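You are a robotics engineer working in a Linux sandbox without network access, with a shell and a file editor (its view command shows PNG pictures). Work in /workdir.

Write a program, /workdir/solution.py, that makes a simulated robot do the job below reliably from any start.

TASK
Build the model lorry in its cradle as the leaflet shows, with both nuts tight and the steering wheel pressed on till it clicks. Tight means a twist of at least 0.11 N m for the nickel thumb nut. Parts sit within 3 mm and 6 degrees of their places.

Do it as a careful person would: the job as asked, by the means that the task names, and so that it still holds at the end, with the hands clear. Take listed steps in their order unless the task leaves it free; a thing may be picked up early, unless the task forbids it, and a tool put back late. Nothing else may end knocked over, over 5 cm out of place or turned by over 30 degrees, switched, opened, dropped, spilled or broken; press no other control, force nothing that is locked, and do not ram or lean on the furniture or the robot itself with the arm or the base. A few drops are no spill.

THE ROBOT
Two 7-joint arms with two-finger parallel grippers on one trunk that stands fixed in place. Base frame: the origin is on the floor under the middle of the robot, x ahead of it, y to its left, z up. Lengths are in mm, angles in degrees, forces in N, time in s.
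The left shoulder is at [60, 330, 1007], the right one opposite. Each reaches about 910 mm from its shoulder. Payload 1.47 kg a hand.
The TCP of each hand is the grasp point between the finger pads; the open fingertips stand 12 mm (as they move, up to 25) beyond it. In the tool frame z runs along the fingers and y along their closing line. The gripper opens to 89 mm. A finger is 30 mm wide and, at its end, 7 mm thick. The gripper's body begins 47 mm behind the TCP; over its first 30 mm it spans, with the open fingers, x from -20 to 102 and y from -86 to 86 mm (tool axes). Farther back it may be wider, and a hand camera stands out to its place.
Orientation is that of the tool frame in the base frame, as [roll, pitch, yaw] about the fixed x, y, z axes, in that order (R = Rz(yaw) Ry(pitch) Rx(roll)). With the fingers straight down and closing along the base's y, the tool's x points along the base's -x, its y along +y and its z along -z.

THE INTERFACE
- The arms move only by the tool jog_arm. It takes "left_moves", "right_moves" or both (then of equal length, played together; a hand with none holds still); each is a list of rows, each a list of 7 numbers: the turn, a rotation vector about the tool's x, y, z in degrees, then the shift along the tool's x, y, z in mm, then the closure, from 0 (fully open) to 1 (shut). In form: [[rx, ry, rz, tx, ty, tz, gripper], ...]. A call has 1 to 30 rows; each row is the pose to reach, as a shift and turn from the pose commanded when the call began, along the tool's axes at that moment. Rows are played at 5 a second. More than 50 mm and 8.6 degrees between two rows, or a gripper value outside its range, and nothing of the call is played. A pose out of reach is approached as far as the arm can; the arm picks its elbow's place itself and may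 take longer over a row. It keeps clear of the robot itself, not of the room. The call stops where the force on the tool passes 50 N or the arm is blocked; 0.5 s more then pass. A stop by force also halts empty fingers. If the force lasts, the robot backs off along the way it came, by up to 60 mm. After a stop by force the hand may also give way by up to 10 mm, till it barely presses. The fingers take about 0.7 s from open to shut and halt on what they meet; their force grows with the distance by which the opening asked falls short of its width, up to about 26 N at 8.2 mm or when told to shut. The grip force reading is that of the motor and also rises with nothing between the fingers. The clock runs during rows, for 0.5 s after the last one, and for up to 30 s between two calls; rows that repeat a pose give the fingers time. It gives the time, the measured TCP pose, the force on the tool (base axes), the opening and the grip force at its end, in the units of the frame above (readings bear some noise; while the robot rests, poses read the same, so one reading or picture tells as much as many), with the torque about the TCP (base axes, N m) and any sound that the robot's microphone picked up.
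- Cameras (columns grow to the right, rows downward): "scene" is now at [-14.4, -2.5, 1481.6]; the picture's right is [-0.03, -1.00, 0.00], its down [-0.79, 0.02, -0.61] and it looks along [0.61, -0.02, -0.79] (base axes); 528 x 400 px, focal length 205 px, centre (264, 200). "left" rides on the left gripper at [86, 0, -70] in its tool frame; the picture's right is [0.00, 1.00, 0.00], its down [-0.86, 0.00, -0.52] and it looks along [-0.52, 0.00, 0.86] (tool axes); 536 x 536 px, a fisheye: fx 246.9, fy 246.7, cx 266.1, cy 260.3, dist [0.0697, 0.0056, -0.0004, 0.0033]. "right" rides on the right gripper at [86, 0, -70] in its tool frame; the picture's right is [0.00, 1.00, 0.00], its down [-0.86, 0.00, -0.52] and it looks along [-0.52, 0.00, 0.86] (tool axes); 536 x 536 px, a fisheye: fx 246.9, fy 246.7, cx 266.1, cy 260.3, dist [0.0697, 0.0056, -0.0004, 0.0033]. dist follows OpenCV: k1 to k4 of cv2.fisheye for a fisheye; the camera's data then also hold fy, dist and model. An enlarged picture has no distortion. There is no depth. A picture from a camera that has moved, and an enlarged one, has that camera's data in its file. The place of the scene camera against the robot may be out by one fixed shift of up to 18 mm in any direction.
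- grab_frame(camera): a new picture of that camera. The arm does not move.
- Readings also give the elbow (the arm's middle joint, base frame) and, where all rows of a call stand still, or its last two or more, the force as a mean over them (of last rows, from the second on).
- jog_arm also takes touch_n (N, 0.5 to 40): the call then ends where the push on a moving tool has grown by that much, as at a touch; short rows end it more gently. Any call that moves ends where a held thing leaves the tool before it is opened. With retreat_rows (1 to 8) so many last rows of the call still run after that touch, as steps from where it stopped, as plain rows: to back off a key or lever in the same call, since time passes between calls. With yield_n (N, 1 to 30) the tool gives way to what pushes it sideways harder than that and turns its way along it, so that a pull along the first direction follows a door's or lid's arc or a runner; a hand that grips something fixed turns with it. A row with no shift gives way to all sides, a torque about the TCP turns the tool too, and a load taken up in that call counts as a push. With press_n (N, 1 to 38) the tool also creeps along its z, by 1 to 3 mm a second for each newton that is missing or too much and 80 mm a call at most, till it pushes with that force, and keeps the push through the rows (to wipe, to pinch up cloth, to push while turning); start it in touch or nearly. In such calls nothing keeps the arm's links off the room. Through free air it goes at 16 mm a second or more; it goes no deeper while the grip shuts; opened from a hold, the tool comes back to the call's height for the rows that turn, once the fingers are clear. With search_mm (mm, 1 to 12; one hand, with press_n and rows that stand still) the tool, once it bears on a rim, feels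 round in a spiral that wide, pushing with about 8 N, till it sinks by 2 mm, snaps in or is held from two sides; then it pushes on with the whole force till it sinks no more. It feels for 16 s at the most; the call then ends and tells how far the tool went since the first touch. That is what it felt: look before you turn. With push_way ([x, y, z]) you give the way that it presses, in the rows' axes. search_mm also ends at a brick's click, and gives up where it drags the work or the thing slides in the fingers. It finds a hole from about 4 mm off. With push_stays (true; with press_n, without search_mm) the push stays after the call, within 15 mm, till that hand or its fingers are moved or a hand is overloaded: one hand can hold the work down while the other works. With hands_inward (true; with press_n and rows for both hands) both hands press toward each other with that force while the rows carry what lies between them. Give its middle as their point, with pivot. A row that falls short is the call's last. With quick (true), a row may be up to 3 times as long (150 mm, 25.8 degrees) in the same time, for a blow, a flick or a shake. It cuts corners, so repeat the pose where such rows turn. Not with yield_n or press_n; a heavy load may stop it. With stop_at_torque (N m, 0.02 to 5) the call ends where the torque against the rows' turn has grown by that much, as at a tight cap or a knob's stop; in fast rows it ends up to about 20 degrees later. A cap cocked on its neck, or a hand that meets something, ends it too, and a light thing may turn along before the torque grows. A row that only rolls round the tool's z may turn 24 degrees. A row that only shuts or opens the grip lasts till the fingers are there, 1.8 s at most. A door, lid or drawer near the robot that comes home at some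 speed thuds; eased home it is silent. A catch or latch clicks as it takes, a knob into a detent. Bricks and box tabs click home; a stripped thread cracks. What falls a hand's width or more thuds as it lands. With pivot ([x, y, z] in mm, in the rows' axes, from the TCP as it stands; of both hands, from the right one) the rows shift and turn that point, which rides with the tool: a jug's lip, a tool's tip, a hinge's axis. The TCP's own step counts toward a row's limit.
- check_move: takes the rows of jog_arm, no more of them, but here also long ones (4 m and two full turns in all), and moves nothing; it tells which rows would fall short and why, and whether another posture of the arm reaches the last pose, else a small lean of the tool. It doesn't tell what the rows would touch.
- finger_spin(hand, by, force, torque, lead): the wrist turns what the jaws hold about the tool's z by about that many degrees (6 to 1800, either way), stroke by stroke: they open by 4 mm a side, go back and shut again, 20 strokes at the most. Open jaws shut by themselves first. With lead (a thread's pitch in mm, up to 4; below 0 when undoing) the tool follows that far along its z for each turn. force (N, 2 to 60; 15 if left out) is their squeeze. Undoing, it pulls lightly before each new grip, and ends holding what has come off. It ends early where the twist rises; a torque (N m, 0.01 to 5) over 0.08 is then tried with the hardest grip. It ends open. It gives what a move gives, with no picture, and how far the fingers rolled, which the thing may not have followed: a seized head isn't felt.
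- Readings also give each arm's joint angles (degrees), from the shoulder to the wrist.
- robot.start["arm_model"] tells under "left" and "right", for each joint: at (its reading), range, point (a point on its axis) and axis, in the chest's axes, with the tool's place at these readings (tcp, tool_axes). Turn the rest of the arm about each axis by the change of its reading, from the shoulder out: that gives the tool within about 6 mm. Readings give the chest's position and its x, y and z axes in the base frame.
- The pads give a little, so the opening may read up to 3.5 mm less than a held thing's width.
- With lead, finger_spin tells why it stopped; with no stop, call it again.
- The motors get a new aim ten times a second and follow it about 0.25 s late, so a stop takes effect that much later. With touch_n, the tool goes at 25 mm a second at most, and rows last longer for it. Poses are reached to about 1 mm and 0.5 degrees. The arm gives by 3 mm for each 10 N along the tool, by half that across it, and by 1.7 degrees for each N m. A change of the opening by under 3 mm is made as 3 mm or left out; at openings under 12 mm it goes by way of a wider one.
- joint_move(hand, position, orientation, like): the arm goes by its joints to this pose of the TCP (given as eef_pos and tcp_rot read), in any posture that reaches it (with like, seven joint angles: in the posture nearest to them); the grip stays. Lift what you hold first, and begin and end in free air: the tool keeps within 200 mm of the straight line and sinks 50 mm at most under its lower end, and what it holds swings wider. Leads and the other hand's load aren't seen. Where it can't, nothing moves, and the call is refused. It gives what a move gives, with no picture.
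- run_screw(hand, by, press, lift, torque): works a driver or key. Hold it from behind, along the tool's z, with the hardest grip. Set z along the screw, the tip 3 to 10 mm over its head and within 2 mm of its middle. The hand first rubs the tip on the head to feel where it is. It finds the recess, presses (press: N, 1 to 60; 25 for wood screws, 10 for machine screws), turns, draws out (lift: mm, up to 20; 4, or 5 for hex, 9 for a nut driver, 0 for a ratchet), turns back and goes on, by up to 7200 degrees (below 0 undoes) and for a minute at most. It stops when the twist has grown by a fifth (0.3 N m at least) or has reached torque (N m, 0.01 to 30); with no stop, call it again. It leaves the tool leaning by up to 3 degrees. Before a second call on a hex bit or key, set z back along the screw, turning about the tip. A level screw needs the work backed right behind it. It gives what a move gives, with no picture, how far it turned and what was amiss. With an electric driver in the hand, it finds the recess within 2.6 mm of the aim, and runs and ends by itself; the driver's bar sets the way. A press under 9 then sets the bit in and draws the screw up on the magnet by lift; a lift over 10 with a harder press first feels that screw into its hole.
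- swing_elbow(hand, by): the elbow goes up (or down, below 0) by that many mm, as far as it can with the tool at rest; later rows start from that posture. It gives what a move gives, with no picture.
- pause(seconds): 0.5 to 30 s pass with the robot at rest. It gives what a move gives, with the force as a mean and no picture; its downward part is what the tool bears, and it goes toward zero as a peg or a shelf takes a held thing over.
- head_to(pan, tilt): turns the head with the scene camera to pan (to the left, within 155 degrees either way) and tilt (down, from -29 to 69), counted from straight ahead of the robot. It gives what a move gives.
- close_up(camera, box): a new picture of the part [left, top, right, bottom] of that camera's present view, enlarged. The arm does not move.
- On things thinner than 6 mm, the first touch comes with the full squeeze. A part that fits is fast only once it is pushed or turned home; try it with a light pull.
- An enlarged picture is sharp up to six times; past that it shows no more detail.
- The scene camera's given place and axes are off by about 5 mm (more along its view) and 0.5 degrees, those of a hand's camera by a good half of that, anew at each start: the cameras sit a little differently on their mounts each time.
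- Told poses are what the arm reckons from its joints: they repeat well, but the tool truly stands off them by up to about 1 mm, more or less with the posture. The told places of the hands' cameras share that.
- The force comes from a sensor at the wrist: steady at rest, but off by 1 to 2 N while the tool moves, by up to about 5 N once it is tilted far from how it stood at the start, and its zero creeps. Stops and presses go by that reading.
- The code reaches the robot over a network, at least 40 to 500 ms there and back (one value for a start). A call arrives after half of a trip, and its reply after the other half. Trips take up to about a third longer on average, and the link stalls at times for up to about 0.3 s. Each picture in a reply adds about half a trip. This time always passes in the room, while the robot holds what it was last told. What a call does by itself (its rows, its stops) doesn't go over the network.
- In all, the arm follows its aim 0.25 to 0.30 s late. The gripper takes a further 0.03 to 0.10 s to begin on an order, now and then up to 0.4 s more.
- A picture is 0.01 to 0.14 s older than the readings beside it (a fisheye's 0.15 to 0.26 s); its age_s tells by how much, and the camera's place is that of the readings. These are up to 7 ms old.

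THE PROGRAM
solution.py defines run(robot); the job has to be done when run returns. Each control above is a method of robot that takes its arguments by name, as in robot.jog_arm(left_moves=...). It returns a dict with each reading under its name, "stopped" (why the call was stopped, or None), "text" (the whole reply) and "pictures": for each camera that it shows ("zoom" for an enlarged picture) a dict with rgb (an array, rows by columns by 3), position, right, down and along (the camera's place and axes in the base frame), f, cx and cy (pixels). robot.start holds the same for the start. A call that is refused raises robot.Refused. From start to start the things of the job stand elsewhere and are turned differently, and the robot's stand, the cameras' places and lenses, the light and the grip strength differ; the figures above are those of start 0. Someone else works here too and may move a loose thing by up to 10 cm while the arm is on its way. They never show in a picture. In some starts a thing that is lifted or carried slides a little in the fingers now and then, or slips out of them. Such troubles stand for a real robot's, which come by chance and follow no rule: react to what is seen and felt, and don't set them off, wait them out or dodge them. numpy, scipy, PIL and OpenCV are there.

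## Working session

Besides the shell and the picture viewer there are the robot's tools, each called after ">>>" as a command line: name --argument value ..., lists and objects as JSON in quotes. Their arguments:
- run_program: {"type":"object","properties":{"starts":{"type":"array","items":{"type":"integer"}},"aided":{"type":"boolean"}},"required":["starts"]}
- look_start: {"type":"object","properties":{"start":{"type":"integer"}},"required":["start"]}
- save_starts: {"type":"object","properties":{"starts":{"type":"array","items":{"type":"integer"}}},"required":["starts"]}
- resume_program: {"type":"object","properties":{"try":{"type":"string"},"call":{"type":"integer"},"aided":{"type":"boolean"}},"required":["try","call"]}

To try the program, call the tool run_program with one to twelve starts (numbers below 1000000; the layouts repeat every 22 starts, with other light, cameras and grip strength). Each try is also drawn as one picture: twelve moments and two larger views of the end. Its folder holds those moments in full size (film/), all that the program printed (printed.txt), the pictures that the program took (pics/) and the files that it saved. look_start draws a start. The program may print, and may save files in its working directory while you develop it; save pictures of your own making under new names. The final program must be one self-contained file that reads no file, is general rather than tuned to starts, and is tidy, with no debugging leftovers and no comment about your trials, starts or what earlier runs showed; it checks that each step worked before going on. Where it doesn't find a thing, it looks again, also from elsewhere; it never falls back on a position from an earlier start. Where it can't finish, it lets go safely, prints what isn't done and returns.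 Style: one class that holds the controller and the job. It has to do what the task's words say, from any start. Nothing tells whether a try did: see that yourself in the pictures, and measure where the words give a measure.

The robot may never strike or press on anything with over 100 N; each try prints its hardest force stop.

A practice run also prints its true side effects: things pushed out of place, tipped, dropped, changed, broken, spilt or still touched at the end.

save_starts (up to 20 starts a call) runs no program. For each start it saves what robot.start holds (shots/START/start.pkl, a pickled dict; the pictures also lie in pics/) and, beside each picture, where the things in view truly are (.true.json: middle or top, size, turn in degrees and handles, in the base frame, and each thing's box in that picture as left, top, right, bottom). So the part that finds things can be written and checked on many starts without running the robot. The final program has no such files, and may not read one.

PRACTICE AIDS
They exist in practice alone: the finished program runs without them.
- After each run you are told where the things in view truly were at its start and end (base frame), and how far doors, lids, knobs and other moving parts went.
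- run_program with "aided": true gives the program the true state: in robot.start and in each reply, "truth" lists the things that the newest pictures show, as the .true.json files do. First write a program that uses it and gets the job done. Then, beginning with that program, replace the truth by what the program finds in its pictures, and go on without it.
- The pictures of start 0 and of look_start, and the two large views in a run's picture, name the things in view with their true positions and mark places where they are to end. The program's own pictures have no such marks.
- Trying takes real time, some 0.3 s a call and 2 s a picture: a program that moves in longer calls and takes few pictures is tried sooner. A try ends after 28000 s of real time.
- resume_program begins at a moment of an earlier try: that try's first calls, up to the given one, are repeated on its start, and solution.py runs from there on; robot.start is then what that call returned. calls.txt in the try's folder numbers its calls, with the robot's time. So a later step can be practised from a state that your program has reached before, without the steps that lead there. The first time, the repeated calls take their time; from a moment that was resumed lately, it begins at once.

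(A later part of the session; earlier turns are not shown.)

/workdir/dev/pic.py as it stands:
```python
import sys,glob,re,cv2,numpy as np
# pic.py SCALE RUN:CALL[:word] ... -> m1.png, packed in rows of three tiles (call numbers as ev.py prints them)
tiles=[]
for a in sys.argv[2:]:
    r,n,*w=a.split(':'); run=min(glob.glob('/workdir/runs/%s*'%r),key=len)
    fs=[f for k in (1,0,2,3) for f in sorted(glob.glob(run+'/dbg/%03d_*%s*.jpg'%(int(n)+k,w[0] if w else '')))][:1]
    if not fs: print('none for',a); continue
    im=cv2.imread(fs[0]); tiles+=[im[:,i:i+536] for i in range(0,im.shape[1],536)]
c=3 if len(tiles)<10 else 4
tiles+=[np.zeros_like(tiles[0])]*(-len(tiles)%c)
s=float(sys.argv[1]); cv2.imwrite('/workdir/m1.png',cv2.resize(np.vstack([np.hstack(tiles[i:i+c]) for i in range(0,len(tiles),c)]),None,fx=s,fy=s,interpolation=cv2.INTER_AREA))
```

>>> run_program --starts '[222,223,224,225,226,227,228,229,230,231,232,233]' --aided true

```text
start 222: the program ran to its end; ended at 1571 s after 842 calls; force stops 0; side effects: none; picture: runs/064_start222/film.png
truly, at the start (base frame, mm): wheel set middle [294.0, -47.0, 759.0], turned 19.0 degrees; wheel set middle [381.0, 11.0, 759.0], turned 98.0 degrees; wheel set middle [542.0, -229.0, 759.0], turned -173.0 degrees; lorry chassis middle [292.0, -315.0, 767.0], turned -123.0 degrees; brass radiator middle [347.0, -138.0, 757.0], turned 110.0 degrees; teal bonnet middle [405.0, -148.0, 755.0], turned 70.0 degrees; red seat middle [720.0, -87.0, 753.0], turned -109.0 degrees; cream cab middle [523.0, -91.0, 769.0], turned -20.0 degrees; teal cab roof middle [453.0, -59.0, 747.0], turned 8.0 degrees; load bed middle [328.0, -656.0, 753.0], turned 19.0 degrees; side board middle [447.0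, -569.0, 758.0], turned -93.0 degrees; side board middle [483.0, -571.0, 758.0], turned -93.0 degrees; end board middle [519.0, -572.0, 758.0], turned -93.0 degrees; end board middle [555.0, -574.0, 758.0], turned -93.0 degrees; steering wheel middle [362.0, -72.0, 744.0], turned 131.0 degrees; nickel thumb nut middle [299.0, -441.0, 745.0], turned 120.0 degrees
truly, at the end (base frame, mm): wheel set middle [432.0, -375.0, 769.0], turned -90.0 degrees; wheel set middle [433.0, -238.0, 769.0], turned 90.0 degrees; wheel set middle [432.0, -332.0, 769.0], turned -90.0 degrees; lorry chassis middle [432.0, -307.0, 789.0], turned -91.0 degrees; brass radiator middle [433.0, -212.0, 802.0], turned 89.0 degrees; teal bonnet middle [433.0, -237.0, 800.0], turned -90.0 degrees; red seat middle [433.0, -288.0, 798.0], turned -90.0 degrees; cream cab middle [433.0, -277.0, 808.0], turned 90.0 degrees; teal cab roof middle [433.0, -277.0, 838.0], turned -90.0 degrees; load bed middle [432.0, -355.0, 798.0], turned -90.0 degrees; side board middle [406.0, -355.0, 809.0], turned -89.0 degrees; side board middle [458.0, -355.0, 809.0], turned -89.0 degrees; end board middle [432.0, -407.0, 809.0], turned -179.0 degrees; end board middle [432.0, -303.0, 809.0], turned -179.0 degrees; steering wheel middle [433.0, -269.0, 812.0], turned 116.0 degrees; nickel thumb nut middle [432.0, -329.0, 800.0], turned 16.0 degrees
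Setback: the wheel set slipped out of the fingers.
Setback: the nut slipped out of the fingers.
Setback: the side board slipped out of the fingers.
Setback: the side board slipped out of the fingers.
Setback: the seat slipped out of the fingers.
Setback: the seat slipped out of the fingers.
Setback: the bonnet slipped out of the fingers.
The lorry is built.

start 223: the program ran to its end; ended at 2946 s after 1244 calls; force stops 0; side effects: none; picture: runs/064_start223/film.png
truly, at the start (base frame, mm): wheel set middle [365.0, -68.0, 759.0], turned -89.0 degrees; wheel set middle [418.0, -138.0, 759.0], turned -113.0 degrees; wheel set middle [373.0, -219.0, 759.0], turned -80.0 degrees; lorry chassis middle [388.0, -400.0, 767.0], turned -80.0 degrees; brass radiator middle [635.0, -195.0, 757.0], turned -57.0 degrees; teal bonnet middle [546.0, -153.0, 755.0], turned -109.0 degrees; red seat middle [641.0, -97.0, 753.0], turned -169.0 degrees; cream cab middle [700.0, -121.0, 769.0], turned 29.0 degrees; teal cab roof middle [564.0, -51.0, 747.0], turned -64.0 degrees; load bed middle [394.0, -647.0, 753.0], turned -60.0 degrees; side board middle [488.0, -646.0, 758.0], turned -85.0 degrees; side board middle [524.0, -643.0, 758.0], turned -85.0 degrees; end board middle [560.0, -640.0, 758.0], turned -85.0 degrees; end board middle [595.0, -637.0, 758.0], turned -85.0 degrees; steering wheel middle [502.0, -78.0, 744.0], turned 3.0 degrees; nickel thumb nut middle [457.0, -316.0, 745.0], turned -17.0 degrees
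truly, at the end (base frame, mm): wheel set middle [532.0, -494.0, 759.0], turned -90.0 degrees; wheel set middle [532.0, -347.0, 769.0], turned 90.0 degrees; wheel set middle [531.0, -458.0, 769.0], turned 90.0 degrees; lorry chassis middle [532.0, -415.0, 789.0], turned -90.0 degrees; brass radiator middle [533.0, -320.0, 802.0], turned -90.0 degrees; teal bonnet middle [534.0, -285.0, 765.0], turned 89.0 degrees; red seat middle [532.0, -397.0, 798.0], turned -90.0 degrees; cream cab middle [700.0, -121.0, 769.0], turned 29.0 degrees; teal cab roof middle [564.0, -51.0, 747.0], turned -64.0 degrees; load bed middle [533.0, -463.0, 798.0], turned 91.0 degrees; side board middle [559.0, -463.0, 809.0], turned -89.0 degrees; side board middle [507.0, -463.0, 809.0], turned -89.0 degrees; end board middle [534.0, -516.0, 809.0], turned 1.0 degrees; end board middle [531.0, -411.0, 809.0], turned 1.0 degrees; steering wheel middle [534.0, -422.0, 801.0], turned 12.0 degrees; nickel thumb nut middle [532.0, -489.0, 800.0], turned -3.0 degrees
Setback: the wheel set slipped out of the fingers.
Setback: the chassis slipped out of the fingers.
Setback: the end board slipped out of the fingers.
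Setback: the side board slipped out of the fingers.
Setback: the steering wheel slipped out of the fingers.
Setback: no hold suits the steering wheel.
Setback: the fingers missed the steering wheel.
Setback: the fingers missed the steering wheel.
Setback: the fingers met something beside the steering wheel.
Setback: the radiator has been knocked off its seat.
Setback: no hold suits the steering wheel.
Setback: the bonnet has been knocked off its seat.
Setback: the fingers met something beside the radiator.
Setback: the bonnet is not seen in the fingers.
Setback: the bonnet is not home.
Setback: a bonnet was not found.
Setback: a bonnet was not found.
Setback: a bonnet was not found.
Setback: a bonnet was not found.
EXC RuntimeError('stuck')

start 224: the program ran to its end; ended at 1476 s after 789 calls; force stops 0; side effects: none; picture: runs/064_start224/film.png
truly, at the start (base frame, mm): wheel set middle [339.0, -76.0, 759.0], turned 7.0 degrees; wheel set middle [261.0, -131.0, 759.0], turned -99.0 degrees; wheel set middle [265.0, -198.0, 759.0], turned -84.0 degrees; lorry chassis middle [279.0, -350.0, 767.0], turned -72.0 degrees; brass radiator middle [422.0, -24.0, 757.0], turned -73.0 degrees; teal bonnet middle [430.0, -181.0, 755.0], turned 175.0 degrees; red seat middle [553.0, -304.0, 753.0], turned -4.0 degrees; cream cab middle [446.0, -79.0, 769.0], turned 109.0 degrees; teal cab roof middle [523.0, -187.0, 747.0], turned 53.0 degrees; load bed middle [326.0, -585.0, 753.0], turned -105.0 degrees; side board middle [422.0, -578.0, 758.0], turned -90.0 degrees; side board middle [458.0, -578.0, 758.0], turned -90.0 degrees; end board middle [494.0, -577.0, 758.0], turned -90.0 degrees; end board middle [530.0, -577.0, 758.0],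 turned -90.0 degrees; steering wheel middle [280.0, -56.0, 744.0], turned -153.0 degrees; nickel thumb nut middle [435.0, -708.0, 745.0], turned -137.0 degrees
truly, at the end (base frame, mm): wheel set middle [433.0, -381.0, 769.0], turned -90.0 degrees; wheel set middle [432.0, -287.0, 769.0], turned -90.0 degrees; wheel set middle [432.0, -424.0, 769.0], turned -90.0 degrees; lorry chassis middle [433.0, -355.0, 789.0], turned -89.0 degrees; brass radiator middle [432.0, -260.0, 802.0], turned -89.0 degrees; teal bonnet middle [432.0, -285.0, 800.0], turned 91.0 degrees; red seat middle [432.0, -335.0, 798.0], turned -89.0 degrees; cream cab middle [432.0, -325.0, 808.0], turned -90.0 degrees; teal cab roof middle [432.0, -324.0, 838.0], turned 90.0 degrees; load bed middle [433.0, -403.0, 798.0], turned 91.0 degrees; side board middle [407.0, -403.0, 809.0], turned -89.0 degrees; side board middle [459.0, -402.0, 809.0], turned -89.0 degrees; end board middle [434.0, -455.0, 809.0], turned 1.0 degrees; end board middle [432.0, -351.0, 809.0], turned -178.0 degrees; steering wheel middle [432.0, -317.0, 812.0], turned -8.0 degrees; nickel thumb nut middle [433.0, -377.0, 800.0], turned 58.0 degrees
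Setback: the wheel set slipped out of the fingers.
Setback: the side board slipped out of the fingers.
Setback: the side board slipped out of the fingers.
Setback: the bonnet slipped out of the fingers.
Setback: the bonnet slipped out of the fingers.
Setback: the fingers missed the bonnet.
Setback: the cab slipped out of the fingers.
The lorry is built.

start 225: the program ran to its end; ended at 675 s after 318 calls; force stops 0; side effects: none; picture: runs/064_start225/film.png
truly, at the start (base frame, mm): wheel set middle [411.0, -92.0, 759.0], turned -84.0 degrees; wheel set middle [281.0, -92.0, 759.0], turned -97.0 degrees; wheel set middle [315.0, -186.0, 759.0], turned -67.0 degrees; lorry chassis middle [298.0, -337.0, 767.0], turned -90.0 degrees; brass radiator middle [237.0, -159.0, 757.0], turned 176.0 degrees; teal bonnet middle [558.0, -267.0, 755.0], turned -38.0 degrees; red seat middle [231.0, -348.0, 753.0], turned 135.0 degrees; cream cab middle [578.0, -78.0, 769.0], turned -141.0 degrees; teal cab roof middle [523.0, -192.0, 747.0], turned -92.0 degrees; load bed middle [324.0, -583.0, 753.0], turned -118.0 degrees; side board middle [426.0, -591.0, 758.0], turned -72.0 degrees; side board middle [461.0, -580.0, 758.0], turned -72.0 degrees; end board middle [495.0, -568.0, 758.0], turned -72.0 degrees; end board middle [529.0, -557.0, 758.0], turned -72.0 degrees; steering wheel middle [365.0, -33.0, 744.0], turned -117.0 degrees; nickel thumb nut middle [384.0, -717.0, 745.0], turned 180.0 degrees
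truly, at the end (base frame, mm): wheel set middle [432.0, -380.0, 769.0], turned -90.0 degrees; wheel set middle [432.0, -286.0, 769.0], turned -90.0 degrees; wheel set middle [432.0, -423.0, 769.0], turned -90.0 degrees; lorry chassis middle [378.0, -383.0, 784.0], turned -90.0 degrees; brass radiator middle [237.0, -159.0, 757.0], turned 176.0 degrees; teal bonnet middle [558.0, -267.0, 755.0], turned -38.0 degrees; red seat middle [231.0, -348.0, 753.0], turned 135.0 degrees; cream cab middle [578.0, -78.0, 769.0], turned -141.0 degrees; teal cab roof middle [523.0, -192.0, 747.0], turned -92.0 degrees; load bed middle [324.0, -583.0, 753.0], turned -118.0 degrees; side board middle [426.0, -591.0, 758.0], turned -72.0 degrees; side board middle [461.0, -580.0, 758.0], turned -72.0 degrees; end board middle [495.0, -568.0, 758.0], turned -72.0 degrees; end board middle [529.0, -557.0, 758.0], turned -72.0 degrees; steering wheel middle [365.0, -33.0, 744.0], turned -117.0 degrees; nickel thumb nut middle [384.0, -717.0, 745.0], turned 180.0 degrees
Setback: the chassis slipped out of the fingers.
Setback: the chassis is not where it was.
Setback: the chassis is not where it was.
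Setback: the chassis is not where it was.
Setback: the chassis is not where it was.
Setback: the chassis is not where it was.
Setback: the chassis is not where it was.
Setback: the chassis is not where it was.
EXC RuntimeError('stuck')

start 226: the program ran to its end; ended at 1656 s after 765 calls; force stops 0; side effects: none; picture: runs/064_start226/film.png
truly, at the start (base frame, mm): wheel set middle [490.0, 214.0, 759.0], turned 95.0 degrees; wheel set middle [577.0, 287.0, 759.0], turned -13.0 degrees; wheel set middle [502.0, 43.0, 759.0], turned -49.0 degrees; lorry chassis middle [703.0, 88.0, 768.0], turned -56.0 degrees; brass radiator middle [594.0, 176.0, 757.0], turned -72.0 degrees; teal bonnet middle [540.0, -169.0, 755.0], turned -50.0 degrees; red seat middle [665.0, 282.0, 753.0], turned 41.0 degrees; cream cab middle [734.0, 245.0, 769.0], turned 155.0 degrees; teal cab roof middle [827.0, 262.0, 747.0], turned -23.0 degrees; load bed middle [532.0, -324.0, 753.0], turned -138.0 degrees; side board middle [631.0, -206.0, 758.0], turned -96.0 degrees; side board middle [667.0, -209.0, 758.0], turned -96.0 degrees; end board middle [703.0, -213.0, 758.0], turned -96.0 degrees; end board middle [739.0, -217.0, 758.0], turned -96.0 degrees; steering wheel middle [718.0, -98.0, 744.0], turned 37.0 degrees; nickel thumb nut middle [809.0, -69.0, 745.0], turned -119.0 degrees
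truly, at the end (base frame, mm): wheel set middle [633.0, -31.0, 769.0], turned 90.0 degrees; wheel set middle [633.0, -74.0, 769.0], turned -90.0 degrees; wheel set middle [633.0, 63.0, 769.0], turned -90.0 degrees; lorry chassis middle [634.0, -5.0, 789.0], turned -90.0 degrees; brass radiator middle [634.0, 90.0, 802.0], turned -90.0 degrees; teal bonnet middle [634.0, 65.0, 800.0], turned -90.0 degrees; red seat middle [634.0, 14.0, 798.0], turned -90.0 degrees; cream cab middle [633.0, 24.0, 808.0], turned 91.0 degrees; teal cab roof middle [633.0, 24.0, 838.0], turned -89.0 degrees; load bed middle [634.0, -53.0, 798.0], turned -89.0 degrees; side board middle [608.0, -54.0, 809.0], turned 91.0 degrees; side board middle [660.0, -52.0, 809.0], turned -89.0 degrees; end board middle [632.0, -1.0, 809.0], turned 1.0 degrees; end board middle [635.0, -105.0, 809.0], turned 1.0 degrees; steering wheel middle [634.0, 33.0, 812.0], turned 173.0 degrees; nickel thumb nut middle [634.0, -79.0, 800.0], turned -137.0 degrees
Setback: the wheel set slipped out of the fingers.
Setback: the chassis slipped out of the fingers.
Setback: the load bed slipped out of the fingers.
Setback: the load bed is not where it was.
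Setback: the nut slipped out of the fingers.
Setback: the end board slipped out of the fingers.
The lorry is built.

start 227: the program ran to its end; ended at 1475 s after 732 calls; force stops 0; side effects: none; picture: runs/064_start227/film.png
truly, at the start (base frame, mm): wheel set middle [353.0, 255.0, 759.0], turned 128.0 degrees; wheel set middle [306.0, 188.0, 759.0], turned -129.0 degrees; wheel set middle [491.0, 334.0, 759.0], turned -63.0 degrees; lorry chassis middle [518.0, 41.0, 767.0], turned -46.0 degrees; brass radiator middle [495.0, 127.0, 757.0], turned -135.0 degrees; teal bonnet middle [455.0, 189.0, 755.0], turned -41.0 degrees; red seat middle [395.0, 165.0, 753.0], turned -96.0 degrees; cream cab middle [623.0, 307.0, 769.0], turned -172.0 degrees; teal cab roof middle [769.0, 189.0, 747.0], turned -52.0 degrees; load bed middle [698.0, -134.0, 753.0], turned -8.0 degrees; side board middle [789.0, -1.0, 758.0], turned -44.0 degrees; side board middle [814.0, 25.0, 758.0], turned -44.0 degrees; end board middle [839.0, 51.0, 758.0], turned -44.0 degrees; end board middle [863.0, 77.0, 758.0], turned -44.0 degrees; steering wheel middle [528.0, 222.0, 744.0], turned -168.0 degrees; nickel thumb nut middle [529.0, -57.0, 745.0], turned 92.0 degrees
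truly, at the end (base frame, mm): wheel set middle [645.0, 108.0, 769.0], turned 135.0 degrees; wheel set middle [578.0, 174.0, 769.0], turned -45.0 degrees; wheel set middle [676.0, 77.0, 769.0], turned -45.0 degrees; lorry chassis middle [627.0, 126.0, 789.0], turned -44.0 degrees; brass radiator middle [559.0, 193.0, 802.0], turned -44.0 degrees; teal bonnet middle [577.0, 175.0, 800.0], turned -44.0 degrees; red seat middle [613.0, 139.0, 798.0], turned -44.0 degrees; cream cab middle [605.0, 147.0, 808.0], turned 136.0 degrees; teal cab roof middle [606.0, 148.0, 838.0], turned 136.0 degrees; load bed middle [661.0, 93.0, 798.0], turned -44.0 degrees; side board middle [643.0, 74.0, 809.0], turned -44.0 degrees; side board middle [679.0, 111.0, 809.0], turned -44.0 degrees; end board middle [698.0, 57.0, 809.0], turned 46.0 degrees; end board middle [624.0, 130.0, 809.0], turned 46.0 degrees; steering wheel middle [600.0, 153.0, 811.0], turned 12.0 degrees; nickel thumb nut middle [643.0, 111.0, 800.0], turned -148.0 degrees
Setback: the wheel set is not where it was.
Setback: the chassis slipped out of the fingers.
Setback: the end board slipped out of the fingers.
Setback: the side board slipped out of the fingers.
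The lorry is built.

start 228: the program ran to its end; ended at 1217 s after 650 calls; force stops 0; side effects: none; picture: runs/064_start228/film.png
truly, at the start (base frame, mm): wheel set middle [326.0, 271.0, 759.0], turned -119.0 degrees; wheel set middle [771.0, 276.0, 759.0], turned 124.0 degrees; wheel set middle [601.0, 199.0, 759.0], turned 95.0 degrees; lorry chassis middle [330.0, -21.0, 767.0], turned -102.0 degrees; brass radiator middle [373.0, 144.0, 757.0], turned 4.0 degrees; teal bonnet middle [469.0, 209.0, 755.0], turned 16.0 degrees; red seat middle [602.0, 109.0, 753.0], turned -87.0 degrees; cream cab middle [620.0, -10.0, 769.0], turned 71.0 degrees; teal cab roof middle [479.0, 290.0, 747.0], turned 162.0 degrees; load bed middle [354.0, -246.0, 753.0], turned -164.0 degrees; side board middle [482.0, -187.0, 758.0], turned -91.0 degrees; side board middle [518.0, -188.0, 758.0], turned -91.0 degrees; end board middle [554.0, -189.0, 758.0], turned -91.0 degrees; end board middle [590.0, -190.0, 758.0], turned -91.0 degrees; steering wheel middle [312.0, 177.0, 744.0], turned 77.0 degrees; nickel thumb nut middle [482.0, -95.0, 745.0], turned 57.0 degrees
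truly, at the end (base frame, mm): wheel set middle [483.0, 114.0, 769.0], turned 90.0 degrees; wheel set middle [483.0, 20.0, 769.0], turned 90.0 degrees; wheel set middle [482.0, -23.0, 769.0], turned 90.0 degrees; lorry chassis middle [483.0, 46.0, 789.0], turned -90.0 degrees; brass radiator middle [484.0, 141.0, 802.0], turned -90.0 degrees; teal bonnet middle [483.0, 116.0, 800.0], turned -90.0 degrees; red seat middle [484.0, 65.0, 798.0], turned -90.0 degrees; cream cab middle [484.0, 76.0, 808.0], turned -90.0 degrees; teal cab roof middle [484.0, 75.0, 838.0], turned 90.0 degrees; load bed middle [483.0, -2.0, 798.0], turned -89.0 degrees; side board middle [457.0, -2.0, 809.0], turned -89.0 degrees; side board middle [510.0, -1.0, 809.0], turned -89.0 degrees; end board middle [484.0, -54.0, 809.0], turned -179.0 degrees; end board middle [483.0, 50.0, 809.0], turned -180.0 degrees; steering wheel middle [484.0, 84.0, 812.0], turned 92.0 degrees; nickel thumb nut middle [483.0, -28.0, 800.0], turned 179.0 degrees
Setback: the wheel set is not where it was.
Setback: the load bed slipped out of the fingers.
Setback: the end board slipped out of the fingers.
The lorry is built.

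start 229: the program ran to its end; ended at 1823 s after 860 calls; force stops 0; side effects: none; picture: runs/064_start229/film.png
truly, at the start (base frame, mm): wheel set middle [329.0, -51.0, 759.0], turned -93.0 degrees; wheel set middle [264.0, -189.0, 759.0], turned 4.0 degrees; wheel set middle [529.0, -299.0, 759.0], turned -94.0 degrees; lorry chassis middle [307.0, -411.0, 767.0], turned 45.0 degrees; brass radiator middle [306.0, -251.0, 757.0], turned 96.0 degrees; teal bonnet middle [373.0, -152.0, 755.0], turned -87.0 degrees; red seat middle [508.0, -174.0, 753.0], turned 113.0 degrees; cream cab middle [584.0, -104.0, 769.0], turned 130.0 degrees; teal cab roof middle [517.0, -378.0, 747.0], turned 174.0 degrees; load bed middle [287.0, -608.0, 753.0], turned 53.0 degrees; side board middle [415.0, -573.0, 758.0], turned -90.0 degrees; side board middle [451.0, -573.0, 758.0], turned -90.0 degrees; end board middle [487.0, -573.0, 758.0], turned -90.0 degrees; end board middle [523.0, -573.0, 758.0], turned -90.0 degrees; steering wheel middle [548.0, -482.0, 744.0], turned -124.0 degrees; nickel thumb nut middle [573.0, -676.0, 745.0], turned 71.0 degrees
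truly, at the end (base frame, mm): wheel set middle [432.0, -425.0, 769.0], turned -90.0 degrees; wheel set middle [433.0, -381.0, 769.0], turned -90.0 degrees; wheel set middle [433.0, -288.0, 769.0], turned -90.0 degrees; lorry chassis middle [434.0, -356.0, 789.0], turned -90.0 degrees; brass radiator middle [434.0, -261.0, 802.0], turned 90.0 degrees; teal bonnet middle [433.0, -285.0, 800.0], turned 90.0 degrees; red seat middle [434.0, -337.0, 798.0], turned -90.0 degrees; cream cab middle [434.0, -325.0, 808.0], turned -90.0 degrees; teal cab roof middle [434.0, -325.0, 838.0], turned -90.0 degrees; load bed middle [433.0, -404.0, 798.0], turned -89.0 degrees; side board middle [408.0, -404.0, 809.0], turned -89.0 degrees; side board middle [459.0, -403.0, 809.0], turned -89.0 degrees; end board middle [432.0, -352.0, 809.0], turned 1.0 degrees; end board middle [434.0, -456.0, 809.0], turned -179.0 degrees; steering wheel middle [434.0, -318.0, 812.0], turned 40.0 degrees; nickel thumb nut middle [433.0, -430.0, 800.0], turned -84.0 degrees
Setback: the wheel set slipped out of the fingers.
Setback: the nut is not where it was.
Setback: the end board slipped out of the fingers.
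Setback: the end board slipped out of the fingers.
Setback: joint_move was refused (it found no way there; nothing moved).
Setback: the end board slipped out of the fingers.
Setback: the fingers missed the end board.
Setback: the side board slipped out of the fingers.
Setback: the roof slipped out of the fingers.
The lorry is built.

start 230: the program ran to its end; ended at 1233 s after 633 calls; force stops 0; side effects: none; picture: runs/064_start230/film.png
truly, at the start (base frame, mm): wheel set middle [310.0, -19.0, 759.0], turned -130.0 degrees; wheel set middle [322.0, -94.0, 759.0], turned -85.0 degrees; wheel set middle [302.0, -236.0, 759.0], turned -90.0 degrees; lorry chassis middle [287.0, -381.0, 767.0], turned -109.0 degrees; brass radiator middle [522.0, -74.0, 757.0], turned -143.0 degrees; teal bonnet middle [467.0, -145.0, 755.0], turned 57.0 degrees; red seat middle [424.0, -41.0, 753.0], turned 87.0 degrees; cream cab middle [562.0, -380.0, 769.0], turned -178.0 degrees; teal cab roof middle [537.0, -258.0, 747.0], turned 89.0 degrees; load bed middle [296.0, -659.0, 753.0], turned 166.0 degrees; side board middle [445.0, -576.0, 758.0], turned -78.0 degrees; side board middle [480.0, -568.0, 758.0], turned -78.0 degrees; end board middle [515.0, -561.0, 758.0], turned -78.0 degrees; end board middle [551.0, -554.0, 758.0], turned -78.0 degrees; steering wheel middle [250.0, -98.0, 744.0], turned -47.0 degrees; nickel thumb nut middle [571.0, -317.0, 745.0], turned -18.0 degrees
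truly, at the end (base frame, mm): wheel set middle [433.0, -330.0, 769.0], turned -90.0 degrees; wheel set middle [433.0, -236.0, 769.0], turned -90.0 degrees; wheel set middle [432.0, -374.0, 769.0], turned -90.0 degrees; lorry chassis middle [433.0, -304.0, 789.0], turned -91.0 degrees; brass radiator middle [434.0, -209.0, 802.0], turned -91.0 degrees; teal bonnet middle [434.0, -235.0, 800.0], turned -91.0 degrees; red seat middle [433.0, -285.0, 798.0], turned -91.0 degrees; cream cab middle [433.0, -275.0, 808.0], turned -90.0 degrees; teal cab roof middle [433.0, -275.0, 838.0], turned 90.0 degrees; load bed middle [432.0, -352.0, 798.0], turned -91.0 degrees; side board middle [406.0, -352.0, 809.0], turned -91.0 degrees; side board middle [458.0, -352.0, 809.0], turned -91.0 degrees; end board middle [431.0, -404.0, 809.0], turned 179.0 degrees; end board middle [433.0, -300.0, 809.0], turned -1.0 degrees; steering wheel middle [433.0, -266.0, 812.0], turned -49.0 degrees; nickel thumb nut middle [432.0, -378.0, 800.0], turned -108.0 degrees
Setback: the end board slipped out of the fingers.
Setback: the side board slipped out of the fingers.
Setback: the roof slipped out of the fingers.
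The lorry is built.

start 231: the program ran to its end; ended at 1130 s after 622 calls; force stops 0; side effects: none; picture: runs/064_start231/film.png
truly, at the start (base frame, mm): wheel set middle [464.0, -105.0, 759.0], turned 47.0 degrees; wheel set middle [416.0, -258.0, 759.0], turned -102.0 degrees; wheel set middle [334.0, -481.0, 759.0], turned -167.0 degrees; lorry chassis middle [402.0, -405.0, 767.0], turned -90.0 degrees; brass radiator middle [656.0, -123.0, 757.0], turned -107.0 degrees; teal bonnet middle [662.0, -185.0, 755.0], turned 149.0 degrees; red seat middle [451.0, -497.0, 753.0], turned -173.0 degrees; cream cab middle [562.0, -186.0, 769.0], turned 45.0 degrees; teal cab roof middle [363.0, -165.0, 747.0], turned -107.0 degrees; load bed middle [407.0, -598.0, 753.0], turned 15.0 degrees; side board middle [537.0, -692.0, 758.0], turned -79.0 degrees; side board middle [573.0, -686.0, 758.0], turned -79.0 degrees; end board middle [608.0, -679.0, 758.0], turned -79.0 degrees; end board middle [643.0, -672.0, 758.0], turned -79.0 degrees; steering wheel middle [619.0, -470.0, 744.0], turned 16.0 degrees; nickel thumb nut middle [615.0, -517.0, 745.0], turned 136.0 degrees
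truly, at the end (base frame, mm): wheel set middle [533.0, -474.0, 769.0], turned 90.0 degrees; wheel set middle [533.0, -337.0, 769.0], turned -90.0 degrees; wheel set middle [533.0, -431.0, 769.0], turned -90.0 degrees; lorry chassis middle [533.0, -405.0, 789.0], turned -90.0 degrees; brass radiator middle [534.0, -310.0, 802.0], turned 90.0 degrees; teal bonnet middle [534.0, -335.0, 800.0], turned -90.0 degrees; red seat middle [534.0, -386.0, 798.0], turned -90.0 degrees; cream cab middle [534.0, -376.0, 808.0], turned 90.0 degrees; teal cab roof middle [533.0, -376.0, 838.0], turned -90.0 degrees; load bed middle [533.0, -453.0, 798.0], turned -90.0 degrees; side board middle [559.0, -454.0, 809.0], turned 90.0 degrees; side board middle [507.0, -453.0, 809.0], turned 90.0 degrees; end board middle [533.0, -402.0, 809.0], turned -180.0 degrees; end board middle [533.0, -505.0, 809.0], turned 0.0 degrees; steering wheel middle [534.0, -367.0, 812.0], turned -103.0 degrees; nickel thumb nut middle [533.0, -479.0, 800.0], turned -101.0 degrees
Setback: the wheel set slipped out of the fingers.
Setback: the side board slipped out of the fingers.
The lorry is built.

start 232: the program ran to its end; ended at 1893 s after 741 calls; force stops 0; side effects: none; picture: runs/064_start232/film.png
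truly, at the start (base frame, mm): wheel set middle [360.0, 33.0, 759.0], turned -158.0 degrees; wheel set middle [495.0, 72.0, 759.0], turned -42.0 degrees; wheel set middle [433.0, 89.0, 759.0], turned -130.0 degrees; lorry chassis middle [486.0, -80.0, 767.0], turned -45.0 degrees; brass radiator middle [584.0, -79.0, 757.0], turned -67.0 degrees; teal bonnet middle [726.0, 56.0, 755.0], turned 63.0 degrees; red seat middle [606.0, 179.0, 753.0], turned 33.0 degrees; cream cab middle [578.0, 333.0, 769.0], turned 102.0 degrees; teal cab roof middle [542.0, 218.0, 747.0], turned -131.0 degrees; load bed middle [734.0, -256.0, 753.0], turned -71.0 degrees; side board middle [782.0, -149.0, 758.0], turned -47.0 degrees; side board middle [808.0, -124.0, 758.0], turned -47.0 degrees; end board middle [835.0, -99.0, 758.0], turned -47.0 degrees; end board middle [861.0, -75.0, 758.0], turned -47.0 degrees; steering wheel middle [676.0, 140.0, 744.0], turned -20.0 degrees; nickel thumb nut middle [641.0, -133.0, 745.0], turned 142.0 degrees
truly, at the end (base frame, mm): wheel set middle [579.0, 31.0, 769.0], turned -44.0 degrees; wheel set middle [646.0, -35.0, 769.0], turned 135.0 degrees; wheel set middle [677.0, -65.0, 769.0], turned -45.0 degrees; lorry chassis middle [628.0, -17.0, 789.0], turned -44.0 degrees; brass radiator middle [584.0, -79.0, 757.0], turned -67.0 degrees; teal bonnet middle [726.0, 56.0, 755.0], turned 63.0 degrees; red seat middle [606.0, 179.0, 753.0], turned 33.0 degrees; cream cab middle [578.0, 333.0, 769.0], turned 102.0 degrees; teal cab roof middle [542.0, 218.0, 747.0], turned -131.0 degrees; load bed middle [662.0, -50.0, 798.0], turned -43.0 degrees; side board middle [782.0, -149.0, 758.0], turned -47.0 degrees; side board middle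 [808.0, -124.0, 758.0], turned -47.0 degrees; end board middle [592.0, 16.0, 797.0], turned -110.0 degrees; end board middle [572.0, -55.0, 747.0], turned 47.0 degrees; steering wheel middle [676.0, 140.0, 744.0], turned -20.0 degrees; nickel thumb nut middle [681.0, -68.0, 800.0], turned 7.0 degrees
Setback: the wheel set slipped out of the fingers.
Setback: the end board slipped out of the fingers.
Setback: a end board was not found.
Setback: the end board slipped out of the fingers.
Setback: the end board slipped out of the fingers.
Setback: the fingers missed the end board.
Setback: the end board slipped out of the fingers.
Giving up: too many setbacks.
Not done: 2 x end board, 2 x side board, 1 x seat, 1 x bonnet, 1 x radiator, 1 x steering wheel, 1 x cab, 1 x roof.

start 233: the program ran to its end; ended at 1107 s after 601 calls; force stops 0; side effects: none; picture: runs/064_start233/film.png
truly, at the start (base frame, mm): wheel set middle [488.0, -102.0, 759.0], turned 1.0 degrees; wheel set middle [272.0, -120.0, 759.0], turned -88.0 degrees; wheel set middle [529.0, -337.0, 759.0], turned -165.0 degrees; lorry chassis middle [288.0, -378.0, 767.0], turned 68.0 degrees; brass radiator middle [430.0, -188.0, 757.0], turned -33.0 degrees; teal bonnet middle [363.0, -88.0, 755.0], turned -106.0 degrees; red seat middle [488.0, -192.0, 753.0], turned -30.0 degrees; cream cab middle [622.0, -71.0, 769.0], turned -8.0 degrees; teal cab roof middle [305.0, -198.0, 747.0], turned 41.0 degrees; load bed middle [343.0, -565.0, 753.0], turned 77.0 degrees; side board middle [434.0, -574.0, 758.0], turned -93.0 degrees; side board middle [470.0, -577.0, 758.0], turned -93.0 degrees; end board middle [506.0, -579.0, 758.0], turned -93.0 degrees; end board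 middle [542.0, -581.0, 758.0], turned -93.0 degrees; steering wheel middle [553.0, -213.0, 744.0], turned -7.0 degrees; nickel thumb nut middle [597.0, -589.0, 745.0], turned -18.0 degrees
truly, at the end (base frame, mm): wheel set middle [433.0, -286.0, 769.0], turned 90.0 degrees; wheel set middle [433.0, -380.0, 769.0], turned -90.0 degrees; wheel set middle [432.0, -423.0, 769.0], turned -90.0 degrees; lorry chassis middle [433.0, -354.0, 789.0], turned -90.0 degrees; brass radiator middle [434.0, -259.0, 802.0], turned -91.0 degrees; teal bonnet middle [433.0, -284.0, 800.0], turned 90.0 degrees; red seat middle [433.0, -335.0, 798.0], turned -90.0 degrees; cream cab middle [433.0, -323.0, 808.0], turned -90.0 degrees; teal cab roof middle [433.0, -323.0, 838.0], turned 90.0 degrees; load bed middle [433.0, -402.0, 798.0], turned -90.0 degrees; side board middle [407.0, -401.0, 809.0], turned -90.0 degrees; side board middle [459.0, -402.0, 809.0], turned -90.0 degrees; end board middle [433.0, -350.0, 809.0], turned 180.0 degrees; end board middle [433.0, -453.0, 809.0], turned 0.0 degrees; steering wheel middle [433.0, -316.0, 812.0], turned 113.0 degrees; nickel thumb nut middle [433.0, -376.0, 800.0], turned 25.0 degrees
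Setback: the nut slipped out of the fingers.
Setback: the nut slipped out of the fingers.
Setback: the end board slipped out of the fingers.
The lorry is built.
```

```bash
cd /workdir; python3 dev/ev.py 064_start225 120 215 | cut -c1-170; ls runs/064_start225/dbg | grep -v pkl | sed -n '28,44p' | tr '\n' ' '
```

```text
122 kept 0.53
128 down -0.2
130 placed wheel set [0.71 0.71 0.52 0.43]
130 sits [0.77 -0.67 -0.24] [-0.36 0.23 0.25] aside 1.0 rise 0.1
130 sits [0.77 -0.67 -0.24] [-0.36 0.23 0.25] aside 1.0 rise 0.1
130 plan chassis (right, c4.4 w44, tip, [16, 0, 16], [89.82, -0, 0], [90.01, -0, 0], goal 0 room 20.0) 
133 refit chassis [0.86 0.86 0.66 0.86 0.66] [-0.4 0.25 -0.48] -0.0
133 plan chassis (right, c4.1 w44, tip, [16, 0, 16], [89.82, 0, 0], [90.01, -0, 0], goal 0 room 20.0) 
139 grasp [0.15 -0.01 -0.35]
142 INJECT chassis height 61.0 w 33.7
143 SETBACK the chassis slipped out of the fingers
146 search chassis [[385.09, -397.07, 759.23], [404.45, -288.45, 795.24], [396.61, -496.09, 749.28]]
155 locate chassis 0.7 [386.97 -383.69 775.78] 50.08
155 sits [-28.05 33.11 4.14] [-50.08 -0.11 0.6] aside 61.6 rise 21.2
158 placed wheel set [0.66 0.66 0.47 0.47]
158 sits [0.89 -0.19 0.4] [-0.26 0.26 0.24] aside 1.0 rise 0.6
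158 sits [0.89 -0.19 0.4] [-0.26 0.26 0.24] aside 1.0 rise 0.6
161 placed wheel set [0.67 0.68 0.48 0.48]
161 sits [0.79 -0.5 0.34] [-0.3 0.25 0.24] aside 1.0 rise 0.6
161 sits [0.79 -0.5 0.34] [-0.3 0.25 0.24] aside 1.0 rise 0.6
164 placed wheel set [0.69 0.69 0.69 0.46]
164 sits [0.99 0.56 -0.29] [-0.22 0.32 -0.03] aside 1.3 rise -0.1
164 sits [0.99 0.56 -0.29] [-0.22 0.32 -0.03] aside 1.3 rise -0.1
164 plan chassis (right, c12.9 w44, tip, [12.97, -0, 21.54], [-65.56, -18.58, 54.01], [-89.8, -30, 0], goal 0 room 5.0) 
167 refit chassis [0.22 0.22 0.22] [0.75 1.25 0.37] -0.17
167 SETBACK the chassis is not where it was
171 search chassis [[386.89, -395.73, 759.59], [397.14, -493.84, 749.24], [407.19, -285.29, 779.96]]
180 locate chassis 0.71 [387.03 -383.57 775.65] 49.76
180 sits [-28 33.37 3.61] [-49.76 -0.06 0.45] aside 61.6 rise 20.6
183 placed wheel set [0.67 0.67 0.49 0.49]
183 sits [0.87 -0.18 0.37] [-0.25 0.26 0.27] aside 1.0 rise 0.6
183 sits [0.87 -0.18 0.37] [-0.25 0.26 0.27] aside 1.0 rise 0.6
186 placed wheel set [0.69 0.69 0.5 0.49]
186 sits [0.8 -0.5 0.31] [-0.3 0.25 0.22] aside 1.0 rise 0.6
186 sits [0.8 -0.5 0.31] [-0.3 0.25 0.22] aside 1.0 rise 0.6
189 placed wheel set [0.69 0.69 0.69 0.45]
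189 sits [1 0.44 -0.19] [-0.36 0.32 0] aside 1.2 rise 0.1
189 sits [1 0.44 -0.19] [-0.36 0.32 0] aside 1.2 rise 0.1
189 plan chassis (right, c12.8 w44, tip, [15.7, -0, 20.81], [-65.61, -18.73, 53.71], [-89.83, -30, 0], goal 0 room 3.9) 
192 refit chassis [0.22 0.22 0.22] [0.65 0.95 0.48] -0.21
192 SETBACK the chassis is not where it was
196 search chassis [[387.03, -394.53, 759.46], [396.89, -493.04, 749.24], [411.03, -278.04, 758.77]]
205 locate chassis 0.71 [387.14 -383.61 775.63] 49.74
205 sits [-28 33.54 3.72] [-49.74 -0.07 0.44] aside 61.8 rise 20.7
208 placed wheel set [0.69 0.69 0.5 0.49]
208 sits [0.88 -0.25 0.41] [-0.3 0.22 0.28] aside 1.0 rise 0.7
208 sits [0.88 -0.25 0.41] [-0.3 0.22 0.28] aside 1.0 rise 0.7
211 placed wheel set [0.69 0.69 0.5 0.5]
211 sits [0.81 -0.52 0.3] [-0.3 0.23 0.27] aside 1.0 rise 0.6
211 sits [0.81 -0.52 0.3] [-0.3 0.23 0.27] aside 1.0 rise 0.6
214 placed wheel set [0.69 0.69 0.69 0.46]
214 sits [1.03 0.5 -0.2] [-0.28 0.34 -0.01] aside 1.3 rise 0.1
214 sits [1.03 0.5 -0.2] [-0.28 0.34 -0.01] aside 1.3 rise 0.1
131_lorry.jpg 131_placed_wheel_set.jpg 134_refit_chassis.jpg 147_search_chassis.jpg 156_locate_chassis.jpg 159_lorry.jpg 159_placed_wheel_set.jpg 162_lorry.jpg 162_placed_wheel_set.jpg 165_lorry.jpg 165_placed_wheel_set.jpg 168_refit_chassis.jpg 172_search_chassis.jpg 181_locate_chassis.jpg 184_lorry.jpg 184_placed_wheel_set.jpg 187_lorry.jpg 
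```

```bash
cd /workdir && python3 dev/pic.py 0.7 064_start225:155 064_start225:167
```

```text
(no output)
```

View /workdir/m1.png

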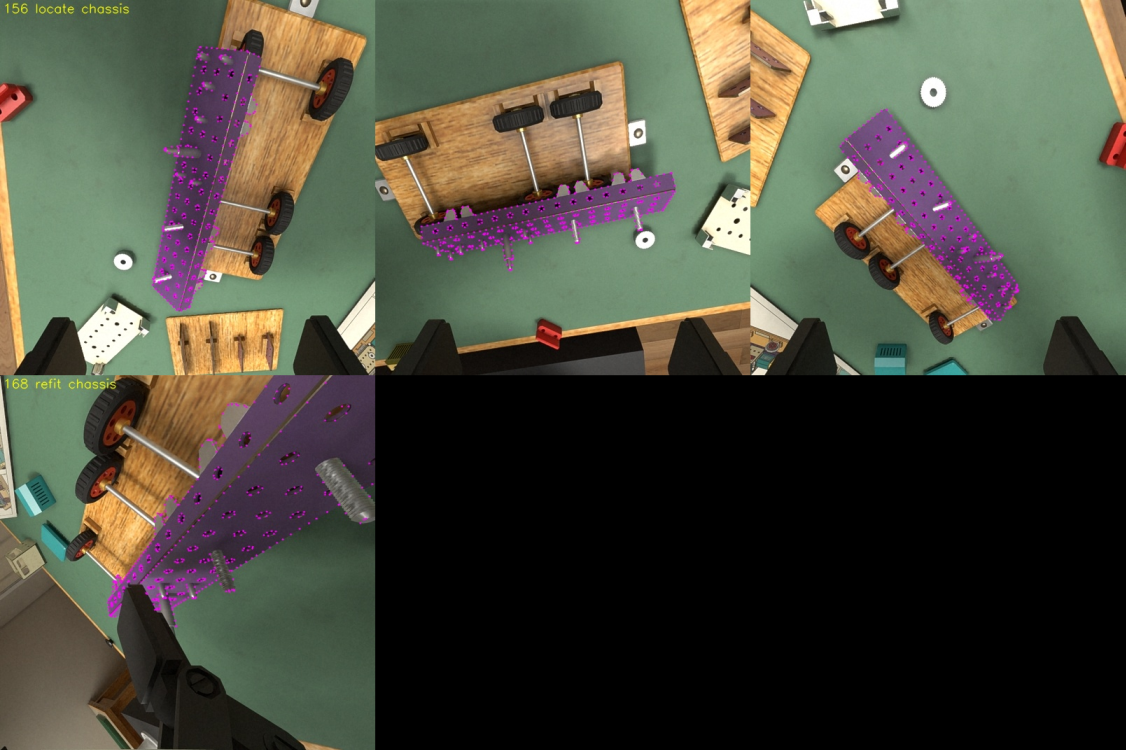

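```bash
cd /workdir && grep -n "def outline_match" -A30 src/3_see.py | cut -d- -f2-; python3 dev/ev.py 064_start223 | awk '/steering wheel slipped/{on=1} on' | grep -v "sits\|kept\|placed\|search" | cut -c1-165 | head -60
```

```text
143:def outline_match(view, evidence, shape, T, reach):
    """How well the shape's silhouette fits the evidence, and its pose, shifted by up to `reach` mm to fit best."""
    if moved(inverse(view.pose) @ T, shape.corners)[:, 2].min() < 50:
        return 0.0, T
    middle = moved(T, shape.corners.mean(0))
    scale = view.fx / ((middle - view.pose[:3, 3]) @ view.pose[:3, 2])
    pixels, margin, slack = project(view, moved(T, shape.corners)), int(4 * scale) + 1, int(reach * scale)
    corner = pixels.min(0).astype(int) - margin
    size = pixels.max(0).astype(int) + margin - corner + 2
    inside = silhouette(view, shape, T, corner, size[::-1])
    ring = cv2.dilate(inside, disc(2 * margin)) - inside
    template = inside / max(inside.sum(), 1) - ring / max(ring.sum(), 1)
    window = cv2.warpAffine(evidence, np.c_[np.eye(2), slack - corner], tuple(size + 2 * slack), borderValue=0.25)
    _, score, _, place = cv2.minMaxLoc(cv2.matchTemplate(window, template.astype(np.float32), cv2.TM_CCORR))
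    return score, flat(*(on_level(view, project(view, [middle]) + place - slack, middle[2])[0] - middle)) @ T


def make_thing(kind, T, score=1.0):
    """One of the kit's things; seat is its place in the lorry once it is put there."""
    return SimpleNamespace(kind=kind, pose=T, score=score, seat=None, done=False, untouched=True)


def patches(view, colour, kind, level):
    """The places over the table of patches in a colour mask that may be things of the kind, the largest first."""
    scale, extent = view.fx / (view.pose[2, 3] - level), np.ptp(kind.shape.corners, axis=0)
    seeds = cv2.morphologyEx(cv2.medianBlur(colour.astype(np.uint8), 3), cv2.MORPH_CLOSE, disc(4 * scale))
    _, _, stats, centres = cv2.connectedComponentsWithStats(seeds)
    areas = stats[:, cv2.CC_STAT_AREA] / scale ** 2
    return [on_level(view, centres[i], level + extent[2] / 2)[0] for i in np.argsort(-areas)
            if i and 0.05 * extent[0] * max(extent[1], 10) < areas[i] < 10 * kind.size ** 2]

626 SETBACK the steering wheel slipped out of the fingers
638 locate steering wheel 0.58 [533.16 -360.55 803.89] 164.81
645 REACH row 1'}

641 plan steering wheel (right, c18.1 w8, tip, [11.04, -0, 6.75], [-107.8, -5.27, -3.82], [90, 70, -0], goal 4 room 1.5) (+119)
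645 unwinding [-110 10 123 105 -8 80 6]
646 joint_move
648 refit steering wheel [0.59 0.55 0.55] [-0.43 0.4 0] 0.35
648 plan steering wheel None 
648 SETBACK no hold suits the steering wheel
650 plan steering wheel (right, c17.1 w8, tip, [-12.68, -0, 5.06], [-92.06, 3.25, -7.46], [90, 66, -0], goal 4 room 1.5) (+121)
652 refit steering wheel [0.65 0.61 0.65] [-0.15 -0.38 -0.05] 0.33
652 plan steering wheel (right, c16.3 w8, tip, [11.04, -0, 6.75], [-107.12, -5.27, -3.82], [90, 56, -0], goal 4 room 1.6) 
660 SETBACK the fingers missed the steering wheel
672 locate steering wheel 0.09 [274.06 -438.93 778.16] 180.0
681 locate steering wheel 0.59 [532.76 -360.97 803.48] 170.13
684 plan steering wheel (right, c15.7 w8, tip, [-10.71, -0, 4.71], [-91.46, -0.13, 0.07], [-45, 66, -0], goal 1 room 3.7) (+121)
687 refit steering wheel [0.57 0.58 0.58] [0.1 0.02 -0.01] -4.93
687 plan steering wheel (right, c15.1 w8, tip, [-10.71, -0, 4.71], [-81.62, -0.44, -2.47], [-45, 66, -0], goal 1 room 1.9) 
695 SETBACK the fingers missed the steering wheel
707 locate steering wheel 0.58 [532.9 -361.02 803.53] 168.98
710 plan steering wheel (right, c17.0 w8, tip, [-12.68, -0, 5.06], [-76.31, 0.68, -2.75], [0, 66, -0], goal 2 room 2.4) (+121)
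713 refit steering wheel [0.56 0.54 0.58] [0.29 0.43 -0.03] -5.04
713 plan steering wheel (right, c16.6 w8, tip, [-12.68, -0, 5.06], [-81.35, 0.68, -2.75], [0, 66, -0], goal 2 room 2.5) 
720 SETBACK the fingers met something beside the steering wheel
732 locate steering wheel 0.6 [533.36 -360.66 804.7] 14.81
735 plan steering wheel None (+16)
735 drag right [45 0 0] 9.281380677616168 ([525.05, -362.38, 806.65], 90, -20)
752 locate steering wheel 0.49 [539.84 -361.07 807.03] 23.8
761 SETBACK the radiator has been knocked off its seat
763 plan steering wheel None (+5)
763 SETBACK no hold suits the steering wheel
775 locate radiator 0.67 [537.16 -259.7 805.05] 10.36
784 SETBACK the bonnet has been knocked off its seat
789 REACH row 1'}

786 plan radiator (right, c2.1 w10, tip, [-0, 1.2, 22.24], [-0.04, -0.3, 1.07], [-0.04, -0.3, 1.07], goal 0 room 13.4) 
789 unwinding [-111 8 129 105 -6 80 5]
790 joint_move
792 refit radiator [0.63 0.63 0.63] [-0.83 -0.34 0] -0.05
792 plan radiator (right, c2.0 w10, tip, [-0, 1.2, 22.24], [-0.09, -0.3, 1.07], [-0.04, -0.3, 1.07], goal 0 room 13.4) 
798 SETBACK the fingers met something beside the radiator
810 locate bonnet 0.67 [537.16 -285.26 803.06] 8.86
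813 plan bonnet (right, c2.9 w32, tip, [-0, -0, 15.7], [-89.91, -0.5, -8.84], [-89.46, -0, 0], goal 0 room 12.6) 
816 refit bonnet [0.74 0.74 0.74] [-0.53 0.34 0.05] 0.29
816 plan bonnet (right, c2.6 w32, tip, [-0, -0, 15.7], [-89.62, -0.5, -8.84], [-89.46, -0, 0], goal 0 room 12.4) 
822 grasp [0.07 0.51 0.53]
829 apparent 2.34 SLID
829 apparent 3.79 SLID
831 apparent 3.41 SLID
858 down 6.7
861 apparent 1.44 SLID
892 down 6.7
898 apparent 6.88 SLID
898 SETBACK the bonnet is not seen in the fingers
918 locate bonnet 0.89 [477.54 -135.09 755.36] 0.0
921 plan bonnet (right, c2.1 w32, tip, [-0, -0, 15.7], [-69.92, -0, 0], [-90.86, -0, 0], goal 0 room 20.0) 
924 refit bonnet [0.85 0.85 0.85] [-0.34 -0.13 -0.26] 0.25
924 plan bonnet (right, c1.8 w32, tip, [-0, -0, 15.7], [-69.66, -0, 0], [-90.86, -0, 0], goal 0 room 20.0) 
930 grasp [-0.05 0.67 0.35]
```

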